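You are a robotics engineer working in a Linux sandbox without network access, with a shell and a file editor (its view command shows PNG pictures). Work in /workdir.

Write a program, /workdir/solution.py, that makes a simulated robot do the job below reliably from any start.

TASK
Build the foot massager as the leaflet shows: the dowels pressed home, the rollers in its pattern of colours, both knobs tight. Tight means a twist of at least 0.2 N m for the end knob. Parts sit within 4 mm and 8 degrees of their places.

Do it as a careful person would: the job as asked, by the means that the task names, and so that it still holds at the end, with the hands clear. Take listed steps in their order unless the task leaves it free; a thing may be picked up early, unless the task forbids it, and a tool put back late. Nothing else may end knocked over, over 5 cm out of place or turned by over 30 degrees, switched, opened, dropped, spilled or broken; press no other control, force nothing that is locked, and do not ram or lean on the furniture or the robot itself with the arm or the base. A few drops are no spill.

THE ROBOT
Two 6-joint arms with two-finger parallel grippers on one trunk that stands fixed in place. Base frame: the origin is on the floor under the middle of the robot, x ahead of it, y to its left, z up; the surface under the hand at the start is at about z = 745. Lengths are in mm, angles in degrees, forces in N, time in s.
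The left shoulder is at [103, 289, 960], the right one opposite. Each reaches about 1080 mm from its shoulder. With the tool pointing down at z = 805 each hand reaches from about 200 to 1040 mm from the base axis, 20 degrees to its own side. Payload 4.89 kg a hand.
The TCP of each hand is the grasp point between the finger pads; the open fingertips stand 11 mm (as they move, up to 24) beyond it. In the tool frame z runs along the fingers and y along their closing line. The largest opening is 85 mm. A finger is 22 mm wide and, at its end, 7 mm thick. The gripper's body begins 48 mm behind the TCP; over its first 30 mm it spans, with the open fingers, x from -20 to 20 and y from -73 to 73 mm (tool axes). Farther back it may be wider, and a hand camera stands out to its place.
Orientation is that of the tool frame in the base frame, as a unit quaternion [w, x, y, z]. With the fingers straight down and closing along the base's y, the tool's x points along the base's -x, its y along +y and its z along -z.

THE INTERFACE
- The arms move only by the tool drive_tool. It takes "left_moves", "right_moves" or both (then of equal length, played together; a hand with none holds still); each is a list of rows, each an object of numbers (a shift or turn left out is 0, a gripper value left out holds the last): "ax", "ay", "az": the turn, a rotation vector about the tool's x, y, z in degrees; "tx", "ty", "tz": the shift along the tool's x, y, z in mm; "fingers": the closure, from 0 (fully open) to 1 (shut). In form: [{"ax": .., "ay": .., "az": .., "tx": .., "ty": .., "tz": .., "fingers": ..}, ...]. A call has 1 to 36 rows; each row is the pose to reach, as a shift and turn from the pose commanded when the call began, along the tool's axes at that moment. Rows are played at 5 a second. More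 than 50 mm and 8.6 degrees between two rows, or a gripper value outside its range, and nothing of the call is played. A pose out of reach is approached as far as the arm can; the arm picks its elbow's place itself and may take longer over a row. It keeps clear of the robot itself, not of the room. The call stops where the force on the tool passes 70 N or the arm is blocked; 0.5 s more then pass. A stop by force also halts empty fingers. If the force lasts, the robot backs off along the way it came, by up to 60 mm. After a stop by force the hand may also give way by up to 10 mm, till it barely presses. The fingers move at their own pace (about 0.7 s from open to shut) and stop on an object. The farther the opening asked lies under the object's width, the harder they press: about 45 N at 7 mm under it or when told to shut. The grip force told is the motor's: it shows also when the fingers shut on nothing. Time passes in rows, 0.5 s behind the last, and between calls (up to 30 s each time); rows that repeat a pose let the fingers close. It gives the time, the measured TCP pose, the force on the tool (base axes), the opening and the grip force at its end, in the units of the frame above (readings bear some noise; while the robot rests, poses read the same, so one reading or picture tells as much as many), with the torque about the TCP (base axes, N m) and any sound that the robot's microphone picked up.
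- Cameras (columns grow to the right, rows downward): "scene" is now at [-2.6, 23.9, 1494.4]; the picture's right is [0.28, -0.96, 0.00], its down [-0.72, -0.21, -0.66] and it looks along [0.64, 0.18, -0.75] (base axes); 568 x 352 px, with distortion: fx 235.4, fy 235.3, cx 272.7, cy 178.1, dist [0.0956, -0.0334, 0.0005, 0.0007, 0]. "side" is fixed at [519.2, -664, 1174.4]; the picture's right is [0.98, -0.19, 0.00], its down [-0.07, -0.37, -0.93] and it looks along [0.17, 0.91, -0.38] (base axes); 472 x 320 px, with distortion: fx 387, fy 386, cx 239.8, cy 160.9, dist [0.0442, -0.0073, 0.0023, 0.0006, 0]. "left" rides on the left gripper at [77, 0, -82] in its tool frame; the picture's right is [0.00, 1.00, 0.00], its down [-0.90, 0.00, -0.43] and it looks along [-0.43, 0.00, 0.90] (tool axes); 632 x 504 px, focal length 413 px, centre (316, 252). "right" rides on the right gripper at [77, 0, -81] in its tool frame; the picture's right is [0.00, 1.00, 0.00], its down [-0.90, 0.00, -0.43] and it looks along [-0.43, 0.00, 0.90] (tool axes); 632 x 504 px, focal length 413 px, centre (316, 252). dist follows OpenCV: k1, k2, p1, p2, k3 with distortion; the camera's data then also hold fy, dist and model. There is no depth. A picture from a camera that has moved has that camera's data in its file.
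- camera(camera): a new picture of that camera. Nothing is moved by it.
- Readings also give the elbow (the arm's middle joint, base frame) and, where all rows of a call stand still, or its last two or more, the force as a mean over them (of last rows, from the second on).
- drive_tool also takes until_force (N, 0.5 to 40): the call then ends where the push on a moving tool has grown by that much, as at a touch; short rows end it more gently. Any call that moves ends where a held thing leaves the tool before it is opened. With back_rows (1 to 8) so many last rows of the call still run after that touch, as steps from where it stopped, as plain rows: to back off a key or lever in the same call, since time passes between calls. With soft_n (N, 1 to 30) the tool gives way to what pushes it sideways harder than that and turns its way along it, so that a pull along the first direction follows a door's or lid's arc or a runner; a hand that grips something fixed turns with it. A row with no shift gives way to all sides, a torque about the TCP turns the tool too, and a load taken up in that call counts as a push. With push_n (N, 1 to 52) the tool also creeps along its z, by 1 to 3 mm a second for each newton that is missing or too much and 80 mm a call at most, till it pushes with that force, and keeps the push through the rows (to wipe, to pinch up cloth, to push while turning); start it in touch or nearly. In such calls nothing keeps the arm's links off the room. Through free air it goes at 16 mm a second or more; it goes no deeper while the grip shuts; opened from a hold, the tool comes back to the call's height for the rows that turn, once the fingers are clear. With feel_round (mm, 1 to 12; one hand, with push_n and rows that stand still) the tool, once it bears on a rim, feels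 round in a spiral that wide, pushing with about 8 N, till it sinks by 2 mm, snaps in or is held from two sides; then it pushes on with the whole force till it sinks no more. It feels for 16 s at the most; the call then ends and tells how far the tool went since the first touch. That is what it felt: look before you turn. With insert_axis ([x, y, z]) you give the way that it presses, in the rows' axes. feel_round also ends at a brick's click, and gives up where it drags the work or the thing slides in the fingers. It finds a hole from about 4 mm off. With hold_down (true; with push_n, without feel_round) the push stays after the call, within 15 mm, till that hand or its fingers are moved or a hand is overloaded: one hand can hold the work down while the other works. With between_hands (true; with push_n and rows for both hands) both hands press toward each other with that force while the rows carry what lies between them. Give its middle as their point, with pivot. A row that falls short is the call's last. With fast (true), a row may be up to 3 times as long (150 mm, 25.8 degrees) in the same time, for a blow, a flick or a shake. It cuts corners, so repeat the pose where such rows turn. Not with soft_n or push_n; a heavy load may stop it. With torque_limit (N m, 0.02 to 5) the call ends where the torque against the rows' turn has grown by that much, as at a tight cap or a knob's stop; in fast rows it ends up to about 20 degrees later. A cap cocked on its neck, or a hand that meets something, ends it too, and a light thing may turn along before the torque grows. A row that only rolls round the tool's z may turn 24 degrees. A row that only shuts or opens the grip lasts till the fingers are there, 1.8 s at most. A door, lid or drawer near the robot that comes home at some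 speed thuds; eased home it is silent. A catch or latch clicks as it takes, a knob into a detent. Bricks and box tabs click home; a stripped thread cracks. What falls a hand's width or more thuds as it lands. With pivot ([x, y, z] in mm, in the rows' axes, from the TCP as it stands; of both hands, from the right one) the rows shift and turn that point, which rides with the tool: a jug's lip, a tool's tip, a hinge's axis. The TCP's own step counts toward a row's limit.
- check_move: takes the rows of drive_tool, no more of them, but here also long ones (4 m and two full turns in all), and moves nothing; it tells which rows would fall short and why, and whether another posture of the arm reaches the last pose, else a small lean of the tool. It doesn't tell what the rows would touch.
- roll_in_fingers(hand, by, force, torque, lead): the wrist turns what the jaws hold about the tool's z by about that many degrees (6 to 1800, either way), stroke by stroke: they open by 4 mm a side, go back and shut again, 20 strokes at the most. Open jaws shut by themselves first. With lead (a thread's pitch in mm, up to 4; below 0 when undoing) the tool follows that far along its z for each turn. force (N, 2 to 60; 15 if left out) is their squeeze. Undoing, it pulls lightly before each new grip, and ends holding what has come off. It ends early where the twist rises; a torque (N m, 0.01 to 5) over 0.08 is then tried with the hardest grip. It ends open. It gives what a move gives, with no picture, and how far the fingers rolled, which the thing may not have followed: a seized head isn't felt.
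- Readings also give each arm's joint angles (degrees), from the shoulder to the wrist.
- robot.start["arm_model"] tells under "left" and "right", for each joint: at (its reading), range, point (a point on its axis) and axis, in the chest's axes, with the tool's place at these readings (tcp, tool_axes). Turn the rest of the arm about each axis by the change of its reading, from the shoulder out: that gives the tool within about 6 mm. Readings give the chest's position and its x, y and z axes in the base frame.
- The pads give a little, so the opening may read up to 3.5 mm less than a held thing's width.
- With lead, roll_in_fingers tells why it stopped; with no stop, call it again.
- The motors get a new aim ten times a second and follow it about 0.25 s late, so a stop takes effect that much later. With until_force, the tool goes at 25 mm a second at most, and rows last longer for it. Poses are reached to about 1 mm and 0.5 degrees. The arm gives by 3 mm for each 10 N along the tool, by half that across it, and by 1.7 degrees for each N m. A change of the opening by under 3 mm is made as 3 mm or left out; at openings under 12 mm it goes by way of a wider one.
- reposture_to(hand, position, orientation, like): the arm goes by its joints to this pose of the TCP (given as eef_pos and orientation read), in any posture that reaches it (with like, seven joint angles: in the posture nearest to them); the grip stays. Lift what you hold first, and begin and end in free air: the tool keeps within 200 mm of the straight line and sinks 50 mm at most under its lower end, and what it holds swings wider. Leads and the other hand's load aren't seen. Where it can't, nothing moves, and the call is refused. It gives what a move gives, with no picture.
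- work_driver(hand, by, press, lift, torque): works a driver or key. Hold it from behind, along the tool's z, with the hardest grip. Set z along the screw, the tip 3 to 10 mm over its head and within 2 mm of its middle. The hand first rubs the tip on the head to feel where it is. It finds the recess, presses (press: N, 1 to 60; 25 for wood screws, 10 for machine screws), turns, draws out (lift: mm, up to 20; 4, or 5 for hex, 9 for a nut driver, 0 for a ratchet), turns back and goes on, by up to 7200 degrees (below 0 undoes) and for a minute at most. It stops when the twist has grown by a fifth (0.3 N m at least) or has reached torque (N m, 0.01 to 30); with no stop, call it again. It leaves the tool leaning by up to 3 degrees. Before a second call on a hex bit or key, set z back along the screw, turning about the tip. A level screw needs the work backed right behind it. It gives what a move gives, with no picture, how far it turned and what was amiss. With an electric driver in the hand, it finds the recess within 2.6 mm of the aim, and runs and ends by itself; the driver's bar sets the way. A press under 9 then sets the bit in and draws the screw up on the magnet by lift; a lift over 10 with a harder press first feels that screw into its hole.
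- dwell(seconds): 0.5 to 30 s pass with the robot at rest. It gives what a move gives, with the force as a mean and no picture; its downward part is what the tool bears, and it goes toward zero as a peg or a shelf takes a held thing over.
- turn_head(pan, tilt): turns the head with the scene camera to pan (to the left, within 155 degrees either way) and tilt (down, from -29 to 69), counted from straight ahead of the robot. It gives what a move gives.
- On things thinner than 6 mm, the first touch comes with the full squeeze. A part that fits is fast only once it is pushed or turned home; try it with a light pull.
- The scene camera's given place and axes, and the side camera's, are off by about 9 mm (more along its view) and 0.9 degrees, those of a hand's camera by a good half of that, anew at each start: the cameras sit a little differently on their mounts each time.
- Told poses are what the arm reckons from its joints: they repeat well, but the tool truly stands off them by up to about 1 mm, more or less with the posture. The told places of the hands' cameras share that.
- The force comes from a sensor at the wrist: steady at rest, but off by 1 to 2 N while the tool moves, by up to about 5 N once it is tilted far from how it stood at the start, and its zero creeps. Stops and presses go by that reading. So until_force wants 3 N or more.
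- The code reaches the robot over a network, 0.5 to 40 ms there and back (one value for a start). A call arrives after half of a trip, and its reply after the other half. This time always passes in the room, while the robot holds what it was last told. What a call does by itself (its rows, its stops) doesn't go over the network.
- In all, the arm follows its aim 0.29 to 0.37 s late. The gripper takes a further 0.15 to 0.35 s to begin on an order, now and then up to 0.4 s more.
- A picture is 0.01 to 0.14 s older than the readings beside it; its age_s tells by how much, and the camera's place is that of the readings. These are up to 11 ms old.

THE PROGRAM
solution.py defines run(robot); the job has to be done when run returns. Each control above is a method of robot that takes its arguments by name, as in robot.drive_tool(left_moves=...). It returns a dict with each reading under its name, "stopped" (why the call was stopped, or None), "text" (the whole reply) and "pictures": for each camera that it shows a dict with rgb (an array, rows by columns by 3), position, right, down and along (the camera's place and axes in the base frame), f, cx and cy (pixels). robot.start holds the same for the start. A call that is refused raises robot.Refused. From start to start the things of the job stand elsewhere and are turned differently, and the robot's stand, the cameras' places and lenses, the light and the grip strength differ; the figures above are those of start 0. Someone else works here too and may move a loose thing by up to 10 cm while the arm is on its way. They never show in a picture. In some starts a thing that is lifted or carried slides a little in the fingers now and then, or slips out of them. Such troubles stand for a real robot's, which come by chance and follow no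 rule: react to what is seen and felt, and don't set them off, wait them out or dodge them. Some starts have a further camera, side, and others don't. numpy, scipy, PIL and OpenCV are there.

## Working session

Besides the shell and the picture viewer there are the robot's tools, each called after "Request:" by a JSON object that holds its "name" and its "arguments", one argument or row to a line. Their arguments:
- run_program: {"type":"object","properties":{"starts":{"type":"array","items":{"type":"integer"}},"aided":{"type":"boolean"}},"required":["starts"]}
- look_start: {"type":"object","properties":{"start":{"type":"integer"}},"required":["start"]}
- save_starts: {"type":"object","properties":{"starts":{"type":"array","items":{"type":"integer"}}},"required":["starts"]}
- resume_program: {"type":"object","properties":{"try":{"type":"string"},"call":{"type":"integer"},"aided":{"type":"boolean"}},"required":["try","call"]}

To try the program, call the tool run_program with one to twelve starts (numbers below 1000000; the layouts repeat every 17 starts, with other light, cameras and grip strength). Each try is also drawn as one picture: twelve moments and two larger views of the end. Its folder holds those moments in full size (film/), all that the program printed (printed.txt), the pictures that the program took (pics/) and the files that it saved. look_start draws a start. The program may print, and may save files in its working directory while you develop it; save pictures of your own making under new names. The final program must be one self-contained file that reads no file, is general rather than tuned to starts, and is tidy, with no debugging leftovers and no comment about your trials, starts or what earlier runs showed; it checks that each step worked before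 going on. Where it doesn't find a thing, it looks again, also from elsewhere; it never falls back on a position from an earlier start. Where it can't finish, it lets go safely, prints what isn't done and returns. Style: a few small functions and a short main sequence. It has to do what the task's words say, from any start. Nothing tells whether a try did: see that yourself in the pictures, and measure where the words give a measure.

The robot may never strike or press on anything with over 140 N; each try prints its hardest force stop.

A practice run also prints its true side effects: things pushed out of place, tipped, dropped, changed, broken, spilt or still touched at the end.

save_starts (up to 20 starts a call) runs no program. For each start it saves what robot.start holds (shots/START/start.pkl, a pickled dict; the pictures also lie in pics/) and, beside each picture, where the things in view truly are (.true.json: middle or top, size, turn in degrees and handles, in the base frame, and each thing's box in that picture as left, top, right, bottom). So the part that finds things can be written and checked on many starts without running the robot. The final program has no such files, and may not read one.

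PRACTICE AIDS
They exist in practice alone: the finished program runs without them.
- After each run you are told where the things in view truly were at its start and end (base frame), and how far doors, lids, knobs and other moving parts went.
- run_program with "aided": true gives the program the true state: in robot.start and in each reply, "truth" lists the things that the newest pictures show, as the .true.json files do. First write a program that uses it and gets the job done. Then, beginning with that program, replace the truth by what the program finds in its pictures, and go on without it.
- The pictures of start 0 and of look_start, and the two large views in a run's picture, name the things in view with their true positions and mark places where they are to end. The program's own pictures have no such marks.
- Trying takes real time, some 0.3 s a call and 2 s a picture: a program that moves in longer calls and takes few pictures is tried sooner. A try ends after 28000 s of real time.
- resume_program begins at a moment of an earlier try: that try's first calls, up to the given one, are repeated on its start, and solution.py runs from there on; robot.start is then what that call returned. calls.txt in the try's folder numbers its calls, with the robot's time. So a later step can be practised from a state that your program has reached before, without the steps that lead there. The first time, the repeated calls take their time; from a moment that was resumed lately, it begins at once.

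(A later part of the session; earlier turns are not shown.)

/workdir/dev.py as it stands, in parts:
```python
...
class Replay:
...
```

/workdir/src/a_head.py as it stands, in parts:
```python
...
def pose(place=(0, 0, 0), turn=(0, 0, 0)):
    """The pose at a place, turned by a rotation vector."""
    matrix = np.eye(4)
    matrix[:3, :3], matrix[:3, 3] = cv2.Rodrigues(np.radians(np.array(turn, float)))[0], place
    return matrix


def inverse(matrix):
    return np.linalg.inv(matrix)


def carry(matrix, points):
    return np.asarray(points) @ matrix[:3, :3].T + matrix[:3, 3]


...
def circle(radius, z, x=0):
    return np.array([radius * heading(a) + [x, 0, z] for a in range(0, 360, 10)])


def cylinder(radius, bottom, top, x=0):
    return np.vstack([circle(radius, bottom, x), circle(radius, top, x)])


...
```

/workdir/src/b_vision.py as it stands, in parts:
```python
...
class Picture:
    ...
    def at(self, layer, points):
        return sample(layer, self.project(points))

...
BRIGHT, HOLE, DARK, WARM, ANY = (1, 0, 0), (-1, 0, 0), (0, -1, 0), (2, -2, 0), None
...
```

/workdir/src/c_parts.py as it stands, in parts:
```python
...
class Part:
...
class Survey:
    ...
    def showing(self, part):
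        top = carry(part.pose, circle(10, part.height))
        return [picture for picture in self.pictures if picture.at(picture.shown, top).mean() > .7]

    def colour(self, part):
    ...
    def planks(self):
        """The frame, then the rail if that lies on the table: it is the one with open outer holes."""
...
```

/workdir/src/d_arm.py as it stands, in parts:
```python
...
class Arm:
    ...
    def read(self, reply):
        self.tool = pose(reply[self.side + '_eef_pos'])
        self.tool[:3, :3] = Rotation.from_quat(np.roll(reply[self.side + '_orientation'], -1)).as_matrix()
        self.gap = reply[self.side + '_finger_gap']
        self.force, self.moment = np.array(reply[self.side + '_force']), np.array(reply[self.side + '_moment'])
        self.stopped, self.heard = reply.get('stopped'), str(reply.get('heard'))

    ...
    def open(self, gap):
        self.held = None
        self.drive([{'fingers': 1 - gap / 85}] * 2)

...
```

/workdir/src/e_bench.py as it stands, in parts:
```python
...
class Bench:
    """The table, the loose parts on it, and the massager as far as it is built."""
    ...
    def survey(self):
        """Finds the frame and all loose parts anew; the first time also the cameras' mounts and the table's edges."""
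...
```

```bash
cd /workdir && cat src/c_parts.py
```

```text
# ---------------------------------------------------------------- the parts

# A part is held where its axis, at grip_height, crosses the pads so far behind the fingertips.
Kind = namedtuple('Kind', 'length width height grip_height pad outlines')


def roller(height):
    return Kind(39, 39, height, height - 10, 10, [(cylinder(19, 0, height), WARM), (circle(7, height), HOLE)])


def plank(*holes):
    return Kind(226, 54, 16, 13, 10, [(slab(226, 54, 20, 16), BRIGHT)]
                + [(circle(radius, 16, x), HOLE) for radius, places in holes for x in places])


KINDS = {
    'frame': plank((6.2, DOWELS)), 'rail': plank((6.8, DOWELS), (4.8, RODS)),
    'stand': Kind(100, 50, 27, 0, 0, [(slab(100, 50, 5, 27), BRIGHT)]),
    'dowel': Kind(12, 12, 143, 127, 16, [(cylinder(6, 25, 143), WARM)]),
    'knob': Kind(28, 28, 22, 15, 10, [(cylinder(14, 0, 20), DARK)]),
    'ribbed': roller(40), 'red': roller(30), 'brown': roller(30),
}
CELL = 2.5


class Part:
    def __init__(self, kind, where):
        self.kind, self.pose = kind, where
        self.length, self.width, self.height, self.grip_height, self.pad, self.outlines = KINDS[kind]

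    @property
    def place(self):
        return place_of(self.pose)

    def body(self, margin):
        if self.length == self.width:
            return cylinder(self.width / 2 + margin, -margin, self.height + margin)
        return np.vstack([slab(self.length + 2 * margin, self.width + 2 * margin, 10, z) for z in (0, self.height)])

    def posts(self):
        """The part as upright cylinders: x, y, radius, top."""
        half = (self.length - self.width) / 2
        return [[*carry(self.pose, (x, 0, 0))[:2], self.width / 2 + (half > 0) * 3, self.place[2] + self.height]
                for x in np.linspace(-half, half, 1 + int(half / 10))]

    def confirmed(self, pictures, reaches=(8, 4, 2)):
        """Sets the pose right by the part's edges in pictures, if enough of them are there."""
        spread = (5, 5, 0, 0, 0, 3 * (self.length > self.width))
        found, self.share = locate([(picture, self.outlines) for picture in pictures], self.pose, spread, reaches)
        if self.share > .52:
            self.pose = found
        return self.share > .52


def grid(table, depths, alongs, z=0):
    return carry(table, np.stack(np.meshgrid(depths, alongs, [z], indexing='ij'), -1)[:, :, 0])


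def find_table(pictures, yaws):
    """The pose of the table's front left corner: x runs to the back, y to the left, where the wall is."""
    depths, alongs = np.arange(100, 1400, 5.), np.arange(-1200, 1200, 5.)
    layers = [(picture, picture.table * picture.shown, np.minimum(picture.light, 1) ** 2) for picture in pictures]

    def front(yaw):
        points = grid(pose(UP * TABLE, UP * yaw), depths, alongs)
        green = np.max([picture.at(table * light, points) for picture, table, light in layers], 0).sum(1)
        rise = green[3:] - green[:-3]
        return rise.max(), yaw, depths[rise.argmax()] + 7.5

    _, yaw, depth = max(map(front, yaws))
    level = pose(UP * TABLE, UP * yaw)
    points = grid(level, depth + np.arange(15, 400, 5.), alongs)
    green = np.max([picture.at(table, points) for picture, table, _ in layers], 0).mean(0)
    drop = green[:-3] - green[3:] + np.convolve(green, np.r_[-np.ones(20), np.ones(20)] / 20, 'same')[2:-1]
    return level @ pose((depth, alongs[drop.argmax()] + 7.5, 0))


def kit_middle(picture, table):
    """How far along the table the wooden things lie."""
    alongs = np.arange(-1800, 0, 5.)
    points = grid(table, np.arange(20, 420, 5.), alongs, 16)
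    wood = (picture.at(picture.warm, points) > .3) & (picture.at(picture.cold, points) < -.1)
    return np.median(alongs[np.nonzero(wood)[1]])


def outside(points, length, width):
    """How far points lie outside a disc or a rounded oblong."""
    radius = width / 2 if length == width else 14
    beyond = abs(points[..., :2]) - [length / 2 - radius, width / 2 - radius]
    return np.linalg.norm(np.maximum(beyond, 0), axis=-1) - radius


def footprint(length, width, yaw):
    """A map template that rewards something solid of that size with bare table around it."""
    steps = np.arange(-(size := int(length / 2 / CELL) + 6), size + 1) * CELL
    gap = outside(grid(pose(turn=-UP * yaw), steps, steps), length, width)
    inside, around = (gap < -2) & (gap > -12), (gap > 3) & (gap < 10)
    return (inside / inside.sum() - around / around.sum()).astype('f4')


class Survey:
    """A top view of the table, made from several pictures."""

    def __init__(self, pictures, table, middle):
        self.pictures, self.yaw = pictures, yaw_of(table)
        self.points = grid(table, np.arange(0, 560, CELL), np.arange(middle - 620, min(middle + 620, 0), CELL))
        self.seen = np.any([picture.at(picture.shown, self.points) > .99 for picture in pictures], 0)

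    def solid(self, height):
        """The cells where no picture shows bare table, neither at its level nor through that height."""
        bare = [picture.at(picture.table * picture.shown, self.points + UP * z) > .5
                for picture in self.pictures for z in (0, height)]
        return self.seen & ~np.any(bare, 0)

    def beside(self, part):
        """How far each cell lies outside a part."""
        return outside(carry(inverse(part.pose), self.points), part.length, part.width)

    def candidates(self, kind, known, least=.55):
        """Parts of a kind where its footprint fits the map, clear of known parts, the best fit first."""
        length, width, height = KINDS[kind][:3]
        solid, yaws = self.solid(height - 3).astype('f4'), range(0, 180, 3) if length > width else [0]
        scores = np.array([cv2.filter2D(solid, -1, footprint(length, width, yaw), borderType=cv2.BORDER_CONSTANT)
                           for yaw in yaws])
        for part in known:
            scores[:, self.beside(part) < width / 2 - 4] = 0
        while scores.max() > least:
            turn, row, column = np.unravel_index(scores.argmax(), scores.shape)
            part = Part(kind, pose(self.points[row, column], UP * (self.yaw + yaws[turn])))
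            scores[:, self.beside(part) < width / 2 - 4] = 0
            if self.showing(part):
                yield part

    def showing(self, part):
        top = carry(part.pose, circle(10, part.height))
        return [picture for picture in self.pictures if picture.at(picture.shown, top).mean() > .7]

    def colour(self, part):
        ring = carry(part.pose, circle(min(12, .3 * part.width), part.height))
        warm, cold, light = np.median([[picture.at(layer, ring) for layer in (picture.warm, picture.cold, picture.light)]
                                       for picture in self.showing(part)], axis=(0, 2, 3))
        if warm > .68:
            return 'red' if cold > -.2 else 'other'
        if light > .68 and warm > .2 and cold < -.05:
            return 'wood'
        return 'other' if cold > .3 or light > .9 else 'brown' if warm > .29 else 'black'

    def planks(self):
        """The frame, then the rail if that lies on the table: it is the one with open outer holes."""
        def outer_holes(part):
            views = [(picture, KINDS['rail'].outlines[3:]) for picture in self.showing(part)]
            return locate(views, part.pose, (.5, .5, 0, 0, 0, 0), [2])[1]

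        planks = list(islice(self.candidates('frame', [], .68), 2))
        for part in planks:
            part.confirmed(self.showing(part))
        planks.sort(key=outer_holes)
        return planks[:1] + [Part('rail', part.pose) for part in planks[1:]]

    def loose_parts(self, planks):
        parts = []
        for stand in self.candidates('stand', planks):
            if self.colour(stand) == 'wood' and stand.confirmed(self.showing(stand)):
                dowels = [Part('dowel', stand.pose @ pose((x, 0, 4))) for x in (-27, 27)]
                parts = [stand] + [dowel for dowel in dowels if dowel.confirmed(self.showing(stand))]
                break
        for shape, kinds in (('red', {'red': 'red', 'brown': 'brown', 'wood': 'ribbed'}), ('knob', {'black': 'knob'})):
            for found in self.candidates(shape, planks + parts):
                kind = kinds.get(self.colour(found))
                if kind and (part := Part(kind, found.pose)).confirmed(self.showing(part)):
                    parts.append(part)
        return parts

    def strangers(self, parts):
        """Whatever else stands on the table, as upright cylinders. Broad things are leaflets, which lean back."""
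        solid = self.solid(13) & np.all([self.beside(part) > 16 for part in parts], 0)
        solid = cv2.morphologyEx(solid.astype('u1'), cv2.MORPH_OPEN, np.ones((5, 5)))
        broad = cv2.morphologyEx(solid | ~self.seen, cv2.MORPH_OPEN, np.ones((30, 30)))
        slope = np.minimum(15 + 1.8 * CELL * cv2.distanceTransform(broad, cv2.DIST_L2, 3), 280)
        tops = TABLE + np.where(broad, slope, np.where(self.solid(45), 125, 40))
        posts = np.dstack([self.points[..., :2], np.full(tops.shape, 5.), tops])
        return posts[::4, ::4][solid[::4, ::4] > 0]


def calibrate(pictures, planks):
    """How the hand camera truly sits on its mount, from the planks' edges and those of its own open fingers."""
    steady = np.percentile([picture.data['rgb'] for picture in pictures], 70, axis=0)
    knuckles = [carry(pictures[0].tool, box((-15, 15), (side * inner, side * 80), (front, -60)))
                for side in (1, -1) for inner, front in ((38, -22), (54, 2))]
    fingers = Picture(dict(pictures[0].data, rgb=steady)).without(knuckles)
    tip = [(sign * (8 + 2.8 * math.cos(a)), 8 + 2.8 * math.sin(a)) for a in np.linspace(0, 1.57, 5) for sign in (1, -1)]
    pads = [(np.array([[x, side * y, z] for x, z in tip + [(10.8, -26), (-10.8, -26)] for y in (42.75, 49.3)]), DARK)
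            for side in (1, -1)]
    sights = [(picture, n) for picture in pictures for n, plank in enumerate(planks)
              if picture.at(picture.shown, carry(plank.pose, plank.outlines[0][0])).mean() > .45]
    told = np.reshape([inverse(picture.told) @ planks[n].pose for picture, n in sights], (-1, 4, 4))
    hand = np.mean([inverse(picture.told) @ picture.tool for picture in pictures], 0)
    rough = fit([(fingers, pads)], lambda x: [pose(-x) @ hand], (8, 8, 12), (45, 30, 15, 6))[0]

    def placing(x):
        shifts = np.array([pose((dx, dy, x[6]), UP * yaw) for dx, dy, yaw in x[7:].reshape(-1, 3)])
        return inverse(pose(rough + x[:3], x[3:6])) @ np.concatenate([[hand], told @ shifts[[n for _, n in sights]]])

    views = [(fingers, pads)] + [(picture, planks[n].outlines) for picture, n in sights]
    x, counts = fit(views, placing, [3, 3, 3, .8, .8, .8, 1] + [10, 10, 2] * len(planks), (16, 12, 6, 3, 2))
    agreed, tried = np.sum([count.sum(0) for count in counts], 0)
    if len(sights) < 2 or agreed < .6 * tried:
        raise Setback('a hand camera could not be calibrated')
    return pose(rough + x[:3], x[3:6])
```

```bash
cd /workdir && cat src/d_arm.py src/e_bench.py
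```

```text
# ---------------------------------------------------------------- the arms

def tool_pose(place, yaw, tilt):
    """Fingers down, the camera behind them as seen along yaw; a tilt below 0 points them ahead."""
    return pose(place, UP * yaw) @ pose(turn=(0, 180 + tilt, 0))


def yaw_and_tilt(tool):
    yaw = azimuth(tool[:3, 1]) - 90
    return yaw, -math.degrees(math.asin(np.clip(tool[:3, 2] @ heading(yaw), -1, 1)))


def raised(matrix, by):
    return pose(UP * by) @ matrix


def fingertip(gap):
    """How far the fingertips stand beyond the TCP."""
    return np.interp(gap, (12, 40, 68, 85), (24, 22.5, 17, 11))


def grip_on(part, tilt):
    """The pose of an upright part in a tool that holds it with that tilt."""
    angle = math.radians(tilt)
    height = max(part.grip_height, 2.5 + part.pad * math.cos(angle) + 11 * abs(math.sin(angle)))
    return inverse(tool_pose(UP * height, 0, tilt) @ pose(UP * (part.pad - fingertip(part.width))))


def viewpoint(point, yaw, tilt, height):
    """The tool pose at a height from which the camera sees a point well clear of the fingers."""
    tool = tool_pose(UP * height, yaw, tilt)
    camera, ray = carry(tool, (77, 0, -82)), tool[:3, :3] @ (-.233, 0, .972)
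    return pose(point - camera - ray * (point[2] - camera[2]) / ray[2]) @ tool


def hand_spheres(gap):
    """The gripper, its camera and the wrist as spheres in the tool frame: x, y, z, radius."""
    tip, half = fingertip(gap), gap / 2
    finger = [(half + 4.5, tip - 5, 5), (half + 7, tip - 16, 7), (half + 7, tip - 28, 7),
              (half + 13, tip - 38, 10), (half + 21, tip - 49, 12)]
    return np.array([(x * (12 - radius / 2), side * y, z, radius) for y, z, radius in finger
                     for x in (-.65, .65) for side in (1, -1)]
                    + [(0, y, -68, 21) for y in (-42, -21, 0, 21, 42)] + [(0, y, -88, 21) for y in (-50, 50)]
                    + [(-40, y, z, 18) for y in (-15, 15) for z in (-98, -112)] + [(55, 0, -110, 18), (81, 0, -100, 26)]
                    + [(0, 0, -108, 32), (0, 0, -135, 40), (0, 0, -180, 45), (0, 0, -242, 62)])


class Arm:
    def __init__(self, robot, side):
        self.robot, self.side, self.sign = robot, side, 1 if side == 'left' else -1
        self.base = np.add(robot.start['arm_model'][side]['point'][0], robot.start['chest position'])
        self.mount = pose()
        self.held = self.grip = None
        self.read(robot.start)

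    def read(self, reply):
        self.tool = pose(reply[self.side + '_eef_pos'])
        self.tool[:3, :3] = Rotation.from_quat(np.roll(reply[self.side + '_orientation'], -1)).as_matrix()
        self.gap = reply[self.side + '_finger_gap']
        self.force, self.moment = np.array(reply[self.side + '_force']), np.array(reply[self.side + '_moment'])
        self.stopped, self.heard = reply.get('stopped'), str(reply.get('heard'))

    def posture(self, tools):
        """For tool poses: the end of the forearm, its distance from the shoulder, and the wrist's roll."""
        along, wrist = tools[..., :3, 2], tools[..., :3, 3] - 242 * tools[..., :3, 2] - self.base
        swing = np.arctan2(wrist[..., 1], wrist[..., 0]) + self.sign * np.arcsin(
            134 / np.maximum(np.hypot(wrist[..., 0], wrist[..., 1]), 134))
        across = np.stack([-np.sin(swing), np.cos(swing), 0 * swing], -1)
        link = np.cross(along, across)
        link /= np.linalg.norm(link, axis=-1, keepdims=True)
        forearm = wrist - 100 * link + self.sign * 134 * across
        roll = np.degrees(np.arctan2((link * tools[..., :3, 1]).sum(-1), -(link * tools[..., :3, 0]).sum(-1)))
        return self.base + forearm, np.linalg.norm(forearm, axis=-1), roll

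    def path(self, goal, step):
        """Poses on the straight way to a goal, turning the way that the wrist allows."""
        start, end = place_of(self.tool), place_of(goal)
        (yaw, tilt), (end_yaw, end_tilt) = yaw_and_tilt(self.tool), yaw_and_tilt(goal)
        forearm, _, roll = self.posture(np.array([self.tool, goal]))
        turn = roll[0] - roll[1] + wrap(azimuth(forearm[1] - self.base) - azimuth(forearm[0] - self.base))
        turn += wrap(end_yaw - yaw - turn)
        rows = math.ceil(max(np.linalg.norm(end - start) / step, math.hypot(turn, end_tilt - tilt) / 7.5, 1))
        poses = [tool_pose(start + (end - start) * t, yaw + turn * t, tilt + (end_tilt - tilt) * t)
                 for t in np.arange(1, rows) / rows]
        for tool in poses:
            while self.posture(tool)[1] > 808:
                tool[:3, 3] -= heading(azimuth(place_of(tool) - self.base))
        return poses + [goal]

    def drive(self, rows, **options):
        self.read(self.robot.drive_tool(**{self.side + '_moves': rows}, **options))

    def move(self, goal, gap=None, step=40, **options):
        """Goes straight to a pose. With until_force, it tells whether it touched something on the way."""
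        poses = self.path(goal, step)
        for first in range(0, len(poses), 35):
            changes = inverse(self.tool) @ poses[first:first + 35]
            rows = [dict(zip(('tx', 'ty', 'tz', 'ax', 'ay', 'az'), map(float, np.r_[
                change[:3, 3], Rotation.from_matrix(change[:3, :3]).as_rotvec(degrees=True)]))) for change in changes]
            if gap is not None:
                rows[0]['fingers'] = 1 - gap / 85
            self.drive(rows + rows[-1:], **options)
            self.check_hold()
            if self.stopped and 'until_force' in options:
                return True
            if self.stopped or np.linalg.norm(place_of(self.tool) - place_of(poses[:first + 35][-1])) > 8:
                raise Setback(f'the {self.side} arm did not get where it should: {self.stopped}')
        return False

    def rise(self, height):
        if self.tool[2, 3] < height - 3:
            self.move(raised(self.tool, height - self.tool[2, 3]))

    def safe_height(self):
        """The TCP height at which the hand and its load pass over everything on the table."""
        return TABLE + (335 if self.held and self.held.kind == 'dowel' else 240)

    def travel(self, goal, gap=None):
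        """Goes up, across and down to a pose."""
        self.rise(self.safe_height())
        self.move(raised(goal, max(0, self.safe_height() - goal[2, 3])), gap)
        if goal[2, 3] < self.safe_height():
            self.move(goal)

    def open(self, gap):
        self.held = None
        self.drive([{'fingers': 1 - gap / 85}] * 2)

    def shut(self):
        self.drive([{'fingers': 1.}] * 2)

    def check_hold(self):
        if self.held and self.gap < self.held.width - 6:
            kind, self.held = self.held.kind, None
            raise Setback(f'a {kind} part slipped out of the fingers')

    def load(self):
        """The pose of the held part."""
        return self.tool @ self.grip

    def bring(self, goal, **options):
        """Moves the held part to a pose."""
        return self.move(goal @ inverse(self.grip), **options)

    def look(self):
        data = self.robot.camera(camera=self.side)['pictures'][self.side]
        tip, half, margin = fingertip(self.gap), self.gap / 2, 1.5 if self.mount[:3, 3].any() else 8
        fingers = [box((-11 - margin, 11 + margin), (side * (half - margin), side * (half + width + margin)),
                       (tip - back + margin, tip - 60))
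                   for side in (1, -1) for width, back in ((8, 0), (14, 6), (34, 33), (45, 55))]
        return Picture(data, self.mount, self.tool).without(carry(self.tool, body) for body in fingers)


# ---------------------------------------------------------------- the workplace

Choice = namedtuple('Choice', 'cost tool')
TILTS = (0, -7, 7, -14, 14, -21, 21, -28, 28, -35)


class Bench:
    """The table, the loose parts on it, and the massager as far as it is built."""

    def __init__(self, robot):
        self.robot = robot
        self.arms = [Arm(robot, 'left'), Arm(robot, 'right')]
        self.working = self.frame = self.strangers = None
        self.parts, self.fitted, self.surveys = [], [], 0
        scene = Picture(robot.start['pictures']['scene'])
        self.table = find_table([scene], np.arange(-80, 80, 2)) @ pose((0, -25, 0))
        self.middle = kit_middle(scene, self.table)

    # What is where.

    def on_frame(self, part):
        """A fitted part, whose pose is kept relative to the frame, where it now is."""
        return Part(part.kind, self.frame.pose @ part.pose)

    def posts(self, ignoring=None):
        things = [part for part in self.parts if part is not ignoring] + [self.on_frame(part) for part in self.fitted]
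        posts = [post for part in things + [self.frame] for post in part.posts()]
        rods = [[*carry(self.frame.pose, (x, 0, 0))[:2], 6, TABLE + ROD_TOP] for x in RODS]
        return np.vstack([posts, rods, self.strangers])

    def frame_bodies(self):
        """What stands on the frame and hides things behind it."""
        return ([carry(self.frame.pose, cylinder(9, BASE_TOP, ROD_TOP, x)) for x in RODS]
                + [carry(self.frame.pose @ part.pose, part.body(2)) for part in self.fitted])

    def costs(self, arm, tools, gap, posts=np.zeros((0, 4))):
        """How awkward each tool pose is when come at from above; infinite out of reach or in collision."""
        tools = np.array(tools)
        forearm, stretch, roll = arm.posture(tools)
        spheres = hand_spheres(gap)
        centres = np.concatenate([spheres[:, :3] @ tools[:, :3, :3].swapaxes(1, 2) + tools[:, None, :3, 3],
                                  forearm[:, None]], 1)
        radii = np.r_[spheres[:, 3], 70]
        wall = -carry(inverse(self.table), centres)[..., 1] - radii
        posts = posts[np.linalg.norm(posts[:, :2] - tools[:, :2, 3].mean(0), axis=1) < 220]
        aside = np.linalg.norm(centres[:, :, None, :2] - posts[:, :2], axis=-1) - posts[:, 2]
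        apart = np.hypot(np.maximum(aside, 0), np.maximum(centres[..., 2:] - posts[:, 3], 0)) - radii[:, None]
        room = np.minimum(wall.min(1), apart.min((1, 2), initial=99))
        possible = (room > 1) & (stretch < 806) & (stretch > 260) & (abs(roll) < 165)
        cost = 2 * np.maximum(12 - room, 0) + .3 * np.maximum(stretch - 770, 0) + .02 * abs(roll)
        return np.where(possible, cost, np.inf)

    def best_pose(self, arm, part, tilt, where, view_height, posts):
        """The best way to hold a part at a pose with that tilt, turned as its shape allows."""
        yaws = yaw_of(where) + np.arange(0, 360, 180 if part.length > part.width else 15)
        tools = np.array([pose(place_of(where), UP * yaw) for yaw in yaws]) @ inverse(grip_on(part, tilt))
        above = [raised(tool, view_height - tool[2, 3]) for tool in tools]
        cost = self.costs(arm, tools, part.width + 14, posts) + self.costs(arm, above, part.width + 14)
        return Choice(cost.min() + abs(tilt) / 2, tools[cost.argmin()])

    # Looking.

    def use(self, arm):
        """Gets the other arm out of the way."""
        for idle in self.arms:
            if idle is not arm and self.working in (idle, None):
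                self.park(idle)
        self.working = arm
        return arm

    def park(self, arm):
        yaws = yaw_of(self.table) + arm.sign * np.arange(30, -61, -10)
        tools = [tool_pose(arm.base + 340 * heading(yaw) + 140 * UP, yaw, 0) for yaw in yaws]
        arm.travel(tools[np.argmin(self.costs(arm, tools, 85) + np.arange(len(tools)))])

    def view(self, arm, point, yaw):
        """A picture of a point from high above, as near to looking along yaw as the arm can."""
        ways = list(product(range(-60, 61, 15), range(0, -36, -7), (0, 60, 120)))
        tools = [viewpoint(point - short * heading(yaw + turn), yaw + turn, tilt, TABLE + 335) for turn, tilt, short in ways]
        cost = self.costs(arm, tools, 85) + abs(np.array(ways)) @ (.4, 1, .5)
        if np.isfinite(cost.min()):
            self.use(arm).travel(tools[cost.argmin()], 85)
            return arm.look()

    def sweep(self):
        """Each arm's pictures of its half of the kit; they are taken from elsewhere each time."""
        turn, shift = ((0, 0), (25, 40), (-25, -40), (45, -20), (-45, 20))[self.surveys % 5]
        self.surveys += 1
        views = {}
        for arm in self.arms:
            spots = [(depth, min(self.middle + arm.sign * along + shift, -130), 0)
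                     for depth, alongs in ((110, (390, 190, -10)), (330, (-10, 190, 390))) for along in alongs]
            taken = [self.view(arm, spot, yaw_of(self.table) + turn) for spot in carry(self.table, spots)]
            views[arm] = [picture for picture in taken if picture]
        return views

    def survey(self):
        """Finds the frame and all loose parts anew; the first time also the cameras' mounts and the table's edges."""
        views = self.sweep()
        pictures = sum(views.values(), [])
        if self.strangers is None:
            planks = list(islice(Survey(pictures, self.table, self.middle).candidates('frame', [], .6), 2))
            for arm in self.arms:
                arm.mount = calibrate(views[arm], planks)
                for picture in views[arm]:
                    picture.pose = picture.told @ arm.mount
            self.table = find_table(pictures, yaw_of(self.table) + np.arange(-2, 2.1, .5))
        planks = Survey(pictures, self.table, self.middle).planks()
        if len(planks) < 2 - any(part.kind == 'rail' for part in self.fitted):
            raise Setback('the frame and the rail were not both found')
        self.frame = planks[0]
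        if math.cos(math.radians(yaw_of(self.frame.pose) - yaw_of(self.table) - 90)) < 0:
            self.frame.pose = self.frame.pose @ pose(turn=UP * 180)
        self.map = Survey([picture.without(self.frame_bodies()[:2]) for picture in pictures], self.table, self.middle)
        self.parts = planks[1:] + self.map.loose_parts(planks)
        self.strangers = self.map.strangers([self.frame] + self.parts)
```

```bash
cd /workdir && cat devlog.py dev.py common.py t7.py exp6.py
```

```text
# ---- dev logging
import pickle, time, traceback
LOG = open('log.txt', 'w')
def say(*a): print(*a, file=LOG, flush=True)
np.set_printoptions(suppress=True, precision=2, linewidth=250)
class Recorder:
    def __init__(s, robot):
        s.r, s.start, s.Refused, s.calls, s.truth, s.t = robot, robot.start, robot.Refused, [], None, 0
    def __getattr__(s, name):
        def call(**kw):
            o = getattr(s.r, name)(**kw); rec = dict(o); s.t = o.get('t', s.t)
            if o.get('truth'): s.truth = o['truth']
            if o.get('pictures'):
                rec['pictures'] = {k: dict(p, rgb=cv2.imencode('.png', p['rgb'], [cv2.IMWRITE_PNG_COMPRESSION, 1])[1]) for k, p in o['pictures'].items()}
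            s.calls.append((name, kw, rec))
            if o.get('heard') or (o.get('stopped') and 'as much as was asked' not in o['stopped']): say('   !', len(s.calls), round(s.t), name, o.get('heard'), (o.get('stopped') or '')[:120])
            return o
        return call
real_run = run
def run(robot):
    global REC
    REC = Recorder(robot)
    try: real_run(REC)
    except Exception: say(traceback.format_exc()); print('CRASH')
    finally: pickle.dump((robot.start, REC.calls), open('calls.pkl', 'wb'))
from common import *
import sys,time
for f in sorted(glob.glob('/workdir/src/*.py')): exec(compile(open(f).read(),f,'exec'))
np.set_printoptions(suppress=True,precision=2,linewidth=220)
def overlay(pic,items,k=2,g=1.4):
    im=zoom(pic.data['rgb'],k,g); im[cv2.resize(pic.shown,None,fx=k,fy=k,interpolation=0)==0]//=2
    for T,outl in items:
        for b,c in outl:
            e=trace(pic,inverse(pic.pose)@T,b,c,2)
            h=cv2.convexHull(((pic.project(carry(T,b))+.5)*k*16).astype('i4')); cv2.polylines(im,[h],True,(255,255,0),1,cv2.LINE_AA,4)
            for u in e.pixels: cv2.circle(im,tuple(((u+.5)*k).astype(int)),1,(255,0,255),-1)
    return im
def say(*a): print(*a)
class Replay:
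    class Refused(Exception): pass
    class End(BaseException): pass
    def __init__(s,run):
        s.start,s.calls=pickle.load(open(f'/workdir/runs/{run}/calls.pkl','rb')); s.n=0; s.truth=None
    def reply(s,n):
        o=dict(s.calls[n][2])
        if o.get('pictures'): o['pictures']={k:dict(p,rgb=cv2.imdecode(p['rgb'],1)) for k,p in o['pictures'].items()}
        return o
    def __getattr__(s,name):
        def call(**kw):
            if s.n>=len(s.calls) or s.calls[s.n][0]!=name: raise s.End(f'diverged at {s.n}')
            s.n+=1; o=s.reply(s.n-1); s.truth=o.get('truth') or s.truth; s.t=o.get('t',0); return o
        return call
import pickle,cv2,numpy as np,json,glob
def start(i): return pickle.load(open(f'/workdir/shots/{i}/start.pkl','rb'))
def truth(i):
    th={}
    for f in glob.glob(f'/workdir/shots/{i}/pics/*.true.json'):
        for t in json.load(open(f))['things']: th[(t['name'],tuple(t['centre']))]=t
    return list(th.values())
def sheet(ims,cols):
    h=max(m.shape[0] for m in ims); w=max(m.shape[1] for m in ims)
    rows=-(-len(ims)//cols)
    o=np.zeros((rows*h,cols*w,3),np.uint8)
    for i,m in enumerate(ims):
        if m.ndim==2: m=np.dstack([m]*3)
        o[i//cols*h:i//cols*h+m.shape[0],i%cols*w:i%cols*w+m.shape[1]]=m
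    return o
def save(n,m): cv2.imwrite('/workdir/v/'+n+'.png',np.ascontiguousarray(m[...,::-1]) if m.ndim==3 else m)
def zoom(m,k,g=1.0): return cv2.resize(np.clip(m*float(g),0,255).astype(np.uint8),None,fx=k,fy=k,interpolation=cv2.INTER_CUBIC)
def data(i):
    f=sorted(glob.glob(f'/workdir/runs/00[34]_start{i}/shots.pkl'))
    return pickle.load(open(f[-1],'rb')) if f else None
HAVE=[0,1,2,3,4,5,6,7,8,10,11,12]
from dev import *
ims=[]
for k in (1,9,12,16):
    r=Replay(f'010_start{k}/'); b=Bench(r); b.survey(); S=b.map
    st=[p for p in b.parts if p.kind=='stand'][0]
    ds=[Part('dowel', st.pose @ pose((x, 0, 4))) for x in (-27, 27)]
    for d in ds:
        d.confirmed(S.showing(st)); q,sh=locate([(p,d.outlines) for p in S.showing(st)],d.pose,(2,2,3,3,3,0),(12,8,4,2))
        print(k,'stand',round(st.share,2),'dowel',round(d.share,2),'free',round(sh,2),carry(inverse(st.pose),place_of(q)),carry(inverse(st.pose)@q,(0,0,143))); d.pose=q
    for p in S.showing(st)[:3]:
        c=(p.project(st.place+UP*70)*2).astype(int); im=np.pad(overlay(p,[(x.pose,x.outlines) for x in ds+[st]]),((300,300),(300,300),(0,0)))
        ims.append(im[c[1]+100:c[1]+500,c[0]+150:c[0]+450])
    if k==9:
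        for p in b.parts:
            if p.kind in('red','brown'):
                ring=carry(p.pose,circle(12,30)); print(p.kind,p.place,np.array([np.median(a.at(a.warm,ring)) for a in S.showing(p)]))
save('a',sheet(ims,6))
def run(robot):
    b=Bench(robot); b.survey()
    from collections import Counter
    say(dict(Counter(p.kind for p in b.parts)), b.frame.place, yaw_of(b.frame.pose), place_of(b.table), min(p.share for p in b.parts if p.kind!='rail'))
    for a in b.arms: b.park(a)
```

```bash
cd /workdir && python3 t7.py
```

```text
1 stand 0.91 dowel 0.59 free 0.58 [-26.32   0.41   3.93] [-26.9    0.38 146.92]
1 stand 0.91 dowel 0.63 free 0.63 [27.13  0.49  3.96] [ 26.96   0.14 146.96]
9 stand 0.7 dowel 0.45 free 0.44 [-26.4    1.29   3.08] [-26.36   0.24 146.08]
9 stand 0.7 dowel 0.47 free 0.47 [27.29 -0.04  3.92] [ 27.3    0.84 146.92]
red [462.57 180.53 745.  ] [0.69 1.41 1.14 0.53]
brown [492.39 -23.66 745.  ] [0.76 0.99 0.59 0.6 ]
red [ 517.28 -132.34  745.  ] [1.03 0.71 0.82]
brown [532.09 386.13 745.  ] [0.36 0.34 0.47 0.46]
brown [626.14 353.97 745.  ] [0.43 0.43 0.49 0.48]
red [726.02 411.02 745.  ] [1.37 1.36 1.12 1.29 1.4 ]
brown [642.43 -16.64 745.  ] [0.44 0.45 0.42 0.44 0.36]
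brown [670.08 -95.65 745.  ] [0.47 0.36 0.45 0.44 0.47 0.4  0.3  0.33]
12 stand 0.79 dowel 0.47 free 0.47 [-26.66   0.92   4.74] [-27.24   1.27 147.74]
12 stand 0.79 dowel 0.44 free 0.44 [26.85  1.23  4.25] [ 27.27   0.78 147.24]
16 stand 0.76 dowel 0.35 free 0.35 [-26.     0.58   4.14] [-26.77  -0.05 147.14]
16 stand 0.76 dowel 0.37 free 0.36 [27.36  0.04  4.75] [ 27.42  -0.04 147.75]
```

View /workdir/v/a.png

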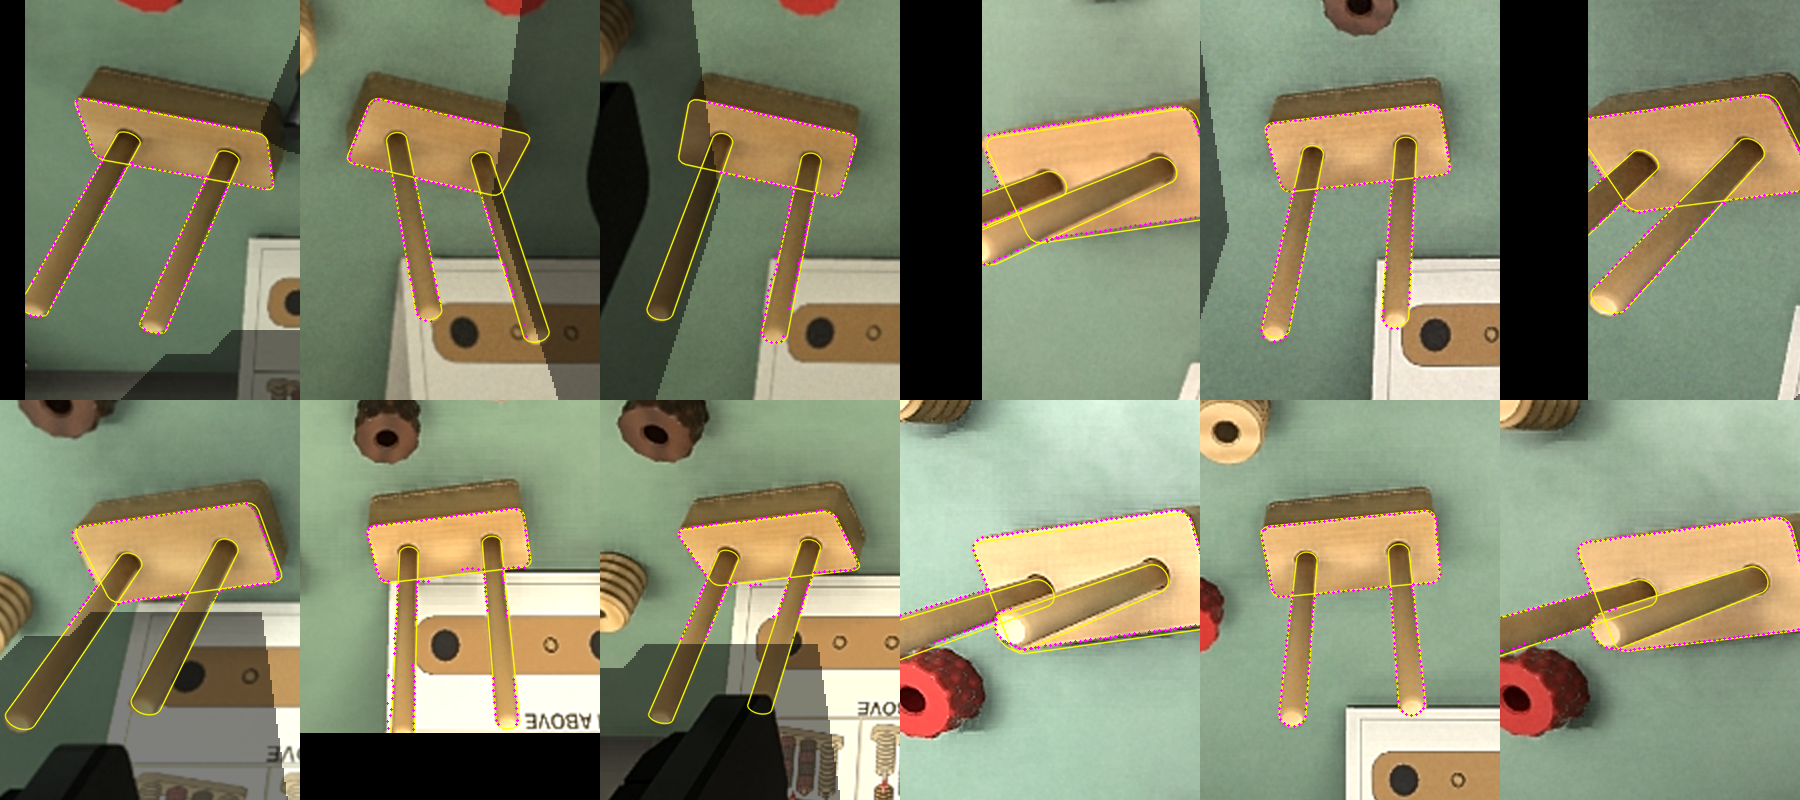

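```bash
cd /workdir && python3 - <<'E'
import re
s=open('src/c_parts.py').read()
s=s.replace("[(cylinder(6, 25, 143), WARM)]","[(cylinder(6, 25, 143), ANY)]")
old=s[s.index("    def colour(self, part):"):s.index("    def planks(self):")]
s=s.replace(old,"")
s=s.replace('''    def confirmed(self, pictures''','''    def colour(self, pictures):
        """The colour of the part's top. A sheen pales it, so the warmest view decides on red."""
        ring = carry(self.pose, circle(min(12, .3 * self.width), self.height))
        tones = np.median([[picture.at(layer, ring) for layer in (picture.warm, picture.cold, picture.light)]
                           for picture in pictures], axis=(2, 3))
        warm, cold, light = np.median(tones, 0)
        if tones[:, 0].max() > .7:
            return 'red' if cold > -.2 else 'other'
        if light > .68 and warm > .2 and cold < -.05:
            return 'wood'
        return 'other' if cold > .3 or light > .9 else 'brown' if warm > .29 else 'black'

    def confirmed(self, pictures''')
s=s.replace("self.colour(stand) == 'wood'","stand.colour(self.showing(stand)) == 'wood'").replace("kinds.get(self.colour(found))","kinds.get(found.colour(self.showing(found)))")
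open('src/c_parts.py','w').write(s)
E
cat > t8.py <<'E'
from dev import *
from collections import Counter
for k in (1,9,12,16):
    r=Replay(f'010_start{k}/'); b=Bench(r); b.survey(); S=b.map
    print(k,dict(Counter(p.kind for p in b.parts)),[round(p.share,2) for p in b.parts if p.kind=='dowel'])
    st=[p for p in b.parts if p.kind=='stand'][0]
    # false dowels
    fs=[]
    for x,y in ((0,0),(0,15),(45,0),(-45,10),(12,-12)):
        d=Part('dowel', st.pose @ pose((x, y, 4))); d.confirmed(S.showing(st)); fs.append((round(d.share,2),carry(inverse(st.pose),d.place)[:2].round()))
    print(fs)
    for kind in ('red','brown','ribbed','knob'):
        o=[]
        for p in b.parts:
            if p.kind==kind:
                ring=carry(p.pose,circle(min(12,.3*p.width),p.height)); w=np.array([np.median(a.at(a.warm,ring)) for a in S.showing(p)]); o.append((round(w.min(),2),round(w.max(),2)))
        print('  ',kind,np.array(o).T.tolist() and np.array(o).T[0],np.array(o).T[1])
E
python3 t8.py
```

```text
1 {'rail': 1, 'stand': 1, 'dowel': 2, 'brown': 4, 'ribbed': 6, 'red': 4, 'knob': 2} [np.float64(0.94), np.float64(0.94)]
[(np.float64(0.07), array([0., 0.])), (np.float64(0.16), array([-0., 15.])), (np.float64(0.27), array([45.,  0.])), (np.float64(0.18), array([-45.,  10.])), (np.float64(0.26), array([ 12., -12.]))]
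   red [1.2  1.   0.71 1.06] [1.38 1.13 1.36 1.44]
   brown [0.32 0.39 0.34 0.49] [0.41 0.45 0.36 0.54]
   ribbed [0.31 0.34 0.32 0.32 0.36 0.37] [0.33 0.35 0.36 0.35 0.38 0.38]
   knob [0.21 0.2 ] [0.22 0.23]
9 {'rail': 1, 'stand': 1, 'dowel': 2, 'red': 4, 'ribbed': 6, 'brown': 4, 'knob': 2} [np.float64(0.85), np.float64(0.88)]
[(np.float64(0.19), array([0., 0.])), (np.float64(0.13), array([-0., 15.])), (np.float64(0.23), array([45.,  0.])), (np.float64(0.16), array([-45.,  10.])), (np.float64(0.26), array([ 12., -12.]))]
   red [0.53 0.59 0.71 1.12] [1.41 0.98 1.04 1.4 ]
   brown [0.34 0.42 0.36 0.3 ] [0.47 0.49 0.45 0.47]
   ribbed [0.31 0.32 0.32 0.31 0.35 0.35] [0.33 0.35 0.32 0.32 0.36 0.36]
   knob [0.2 0.2] [0.22 0.23]
12 {'rail': 1, 'stand': 1, 'dowel': 2, 'ribbed': 6, 'red': 4, 'brown': 4, 'knob': 2} [np.float64(0.98), np.float64(0.94)]
[(np.float64(0.13), array([0., 0.])), (np.float64(0.21), array([ 0., 15.])), (np.float64(0.33), array([45.,  0.])), (np.float64(0.34), array([-45.,  10.])), (np.float64(0.34), array([ 12., -12.]))]
   red [1.25 1.1  0.83 1.07] [1.29 1.11 1.35 1.32]
   brown [0.44 0.32 0.34 0.4 ] [0.51 0.45 0.48 0.49]
   ribbed [0.32 0.34 0.31 0.36 0.34 0.33] [0.34 0.36 0.33 0.37 0.35 0.35]
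   knob [0.19 0.2 ] [0.22 0.24]
16 {'rail': 1, 'stand': 1, 'dowel': 2, 'ribbed': 6, 'red': 4, 'brown': 4, 'knob': 2} [np.float64(0.69), np.float64(0.76)]
[(np.float64(0.31), array([0., 0.])), (np.float64(0.22), array([ 0., 15.])), (np.float64(0.33), array([45.,  0.])), (np.float64(0.2), array([-45.,  10.])), (np.float64(0.26), array([ 12., -12.]))]
   red [0.57 0.71 1.14 1.24] [1.3  1.36 1.34 1.36]
   brown [0.32 0.33 0.36 0.31] [0.38 0.44 0.39 0.37]
   ribbed [0.3  0.31 0.34 0.3  0.31 0.34] [0.32 0.32 0.35 0.34 0.34 0.37]
   knob [0.19 0.2 ] [0.22 0.23]
```

```bash
cd /workdir && ls runs runs/007_start0 && cat exp4.py && head -c 5000 runs/007_start0/log.txt; head -c 5000 runs/007_start0/printed.txt
```

```text
runs:
002_start0
003_start0
003_start1
004_start0
004_start10
004_start11
004_start12
004_start2
004_start3
004_start4
004_start5
004_start6
004_start7
004_start8
004_start9
005_start0
006_start0
007_start0
008_start0
009_start0
010_start1
010_start12
010_start16
010_start9

runs/007_start0:
calls.txt
film
film.png
log.txt
pics
printed.txt
shots.pkl
solution.py
def run(robot):
    L,Rr=Arm(robot,'left'),Arm(robot,'right')
    shots=[]; log=open('log.txt','w')
    def say(tag,o):
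        extra=[l for l in o['text'].split('\n') if not l.startswith(('left_','right','chest','head','left joints','t:'))]
        print(tag,'t',o['t'],L.p,'yaw',round(azimuth(-L.R[:,0]),1),'F',L.F,'M',o['left_moment'],'gap',L.gap,o['left_grasp_force'],o['stopped'],extra,[k for k in o if not k.startswith(('left','right','chest','head'))] if 'roll' in tag else '',file=log,flush=True)
    def go(tag,*a,**k):
        o=L.go(*a,**k); say(tag,o); return o
    def snap(tag): shots.append(dict(L.snap(),tag=tag))
    Rr.go([560,-45,1090]); Rr.go([400,-480,1100])
    rail,ryaw=RAIL; fr,fyaw=FRAME
    L.go([*rail,1000],ryaw,-10,f=.1); L.go([*rail,850],ryaw,0); snap('rail_above')
    go('down',[*rail,769],until_force=6); go('grip',L.p,f=1,hold=5); snap('rail_gripped')
    go('lift',[*rail,960],step=20); snap('rail_held')
    L.go([*fr,960],fyaw); go('fine',[*fr,940]);go('fine',[*fr,940]); snap('rail_over')
    go('touch',[*fr,900],until_force=8,step=5); snap('rail_on')
    go('open',L.p,f=.1,hold=4); L.go(L.p+UP*100); snap('after')
    knob=(565.5,166.5)
    L.go([*knob,1000],0,0,f=.4); L.go([*knob,850]); snap('knob_above')
    go('down',[*knob,775],until_force=6); go('grip',L.p,f=1,hold=5); snap('knob_gripped'); L.go([*knob,990]); snap('knob_held')
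    rod=np.array(fr)+heading(fyaw+90)[:2]*81
    L.go([*rod,990],90); go('fine',[*rod,950]); go('fine',[*rod,950]); snap('knob_over')
    go('touch',[*rod,915],until_force=5,step=5); snap('knob_on')
    for k in range(4):
        o=robot.roll_in_fingers(hand='left',by=1800,force=15,torque=.3,lead=1.25); L.read(o); say('roll',o); snap('rolled')
    L.yaw=azimuth(-L.R[:,0]); L.go(L.p+UP*100); snap('after')
    pickle.dump(shots,open('shots.pkl','wb'))
down t 14.1 [813.6 244.9 768.5] yaw 89.6 F [-0.3 -0.2  0.2] M [0.0, -0.03, 0.0] gap 76.6 0.1 None [] 
grip t 16.7 [813.6 244.9 768.7] yaw 90.1 F [-0.1  0.5 -0.3] M [0.09, 0.05, 0.06] gap 54.1 44.4 None [] 
lift t 19.6 [813.9 244.9 960.2] yaw 90.2 F [ 0.2  0.  -1.8] M [0.02, 0.03, -0.03] gap 54.1 44.4 None [] 
fine t 22.5 [678.1 164.6 940.2] yaw 89.6 F [ 0.5  0.2 -1.1] M [-0.03, 0.06, 0.0] gap 54.1 44.5 None [] 
fine t 23.6 [679.3 165.1 939.8] yaw 90.2 F [-0.3  0.  -1.3] M [-0.01, -0.06, 0.01] gap 54.1 45.1 None [] 
touch t 26.1 [679.3 165.  906.7] yaw 90.2 F [-0.1  0.4  1.5] M [0.21, 0.0, 0.01] gap 54.1 44.2 stopped in row 9 (left hand): the force on the tool changed by as much as was asked; the commanded pose now lies on the row's line, as far along as the tool got ["stopped in row 9 (left hand): the force on the tool changed by as much as was asked; the commanded pose now lies on the row's line, as far along as the tool got"] 
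open t 28.2 [679.3 165.  906.7] yaw 90.2 F [0.2 0.3 0.2] M [-0.06, 0.01, 0.0] gap 77.2 0.0 None [] 
down t 38.7 [566.1 167.1 775.3] yaw 0.3 F [ 0.2 -0.4  0. ] M [0.04, 0.02, -0.01] gap 51.2 0.0 None [] 
grip t 40.6 [566.1 167.1 775.3] yaw -0.2 F [ 0.  -0.3 -0.2] M [0.02, -0.02, 0.01] gap 28.7 45.2 None [] 
fine t 47.6 [679.4 245.  949.7] yaw 90.0 F [ 0.1 -0.2 -0.2] M [0.0, 0.02, -0.01] gap 28.7 44.8 None [] 
fine t 48.7 [679.  246.2 949.7] yaw 90.0 F [ 0.4 -0.2  0. ] M [0.0, 0.05, 0.0] gap 28.7 45.0 None [] 
touch t 50.2 [678.6 246.6 939.4] yaw 90.0 F [ 0.3 -0.1  1.2] M [-0.01, 0.07, -0.01] gap 28.7 44.9 stopped in row 5 (left hand): the force on the tool changed by as much as was asked; the commanded pose now lies on the row's line, as far along as the tool got ["stopped in row 5 (left hand): the force on the tool changed by as much as was asked; the commanded pose now lies on the row's line, as far along as the tool got"] 
roll t 119.8 [678.4 245.9 937.1] yaw -159.1 F [ 0.1  0.  -0.3] M [0.0, 0.01, -0.01] gap 43.6 0.0 None ['fingers rolled: 1150.0', 'strokes: 7'] ['stopped', 'text', 't', 'fingers rolled', 'strokes', 'truth', 'pictures']
roll t 184.3 [678.1 246.5 935.4] yaw -158.7 F [ 0.3 -0.3 -0.8] M [0.04, 0.05, -0.01] gap 42.9 0.1 None ['fingers rolled: 900.0', 'strokes: 6'] ['stopped', 'text', 't', 'fingers rolled', 'strokes', 'truth', 'pictures']
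roll t 250.1 [676.6 246.2 935.7] yaw -159.8 F [ 0.  -0.4 -0.2] M [0.06, 0.01, -0.01] gap 43.2 0.0 None ['fingers rolled: 720.0', 'strokes: 7'] ['stopped', 'text', 't', 'fingers rolled', 'strokes', 'truth', 'pictures']
roll t 316.7 [675.5 243.6 936.6] yaw -159.3 F [ 0.5 -0.3 -0.3] M [0.03, 0.06, -0.01] gap 42.2 0.0 None ['heard: thud, thud', 'fingers rolled: 720.0', 'strokes: 7'] ['stopped', 'text', 't', 'heard', 'fingers rolled', 'strokes', 'truth', 'pictures']
```

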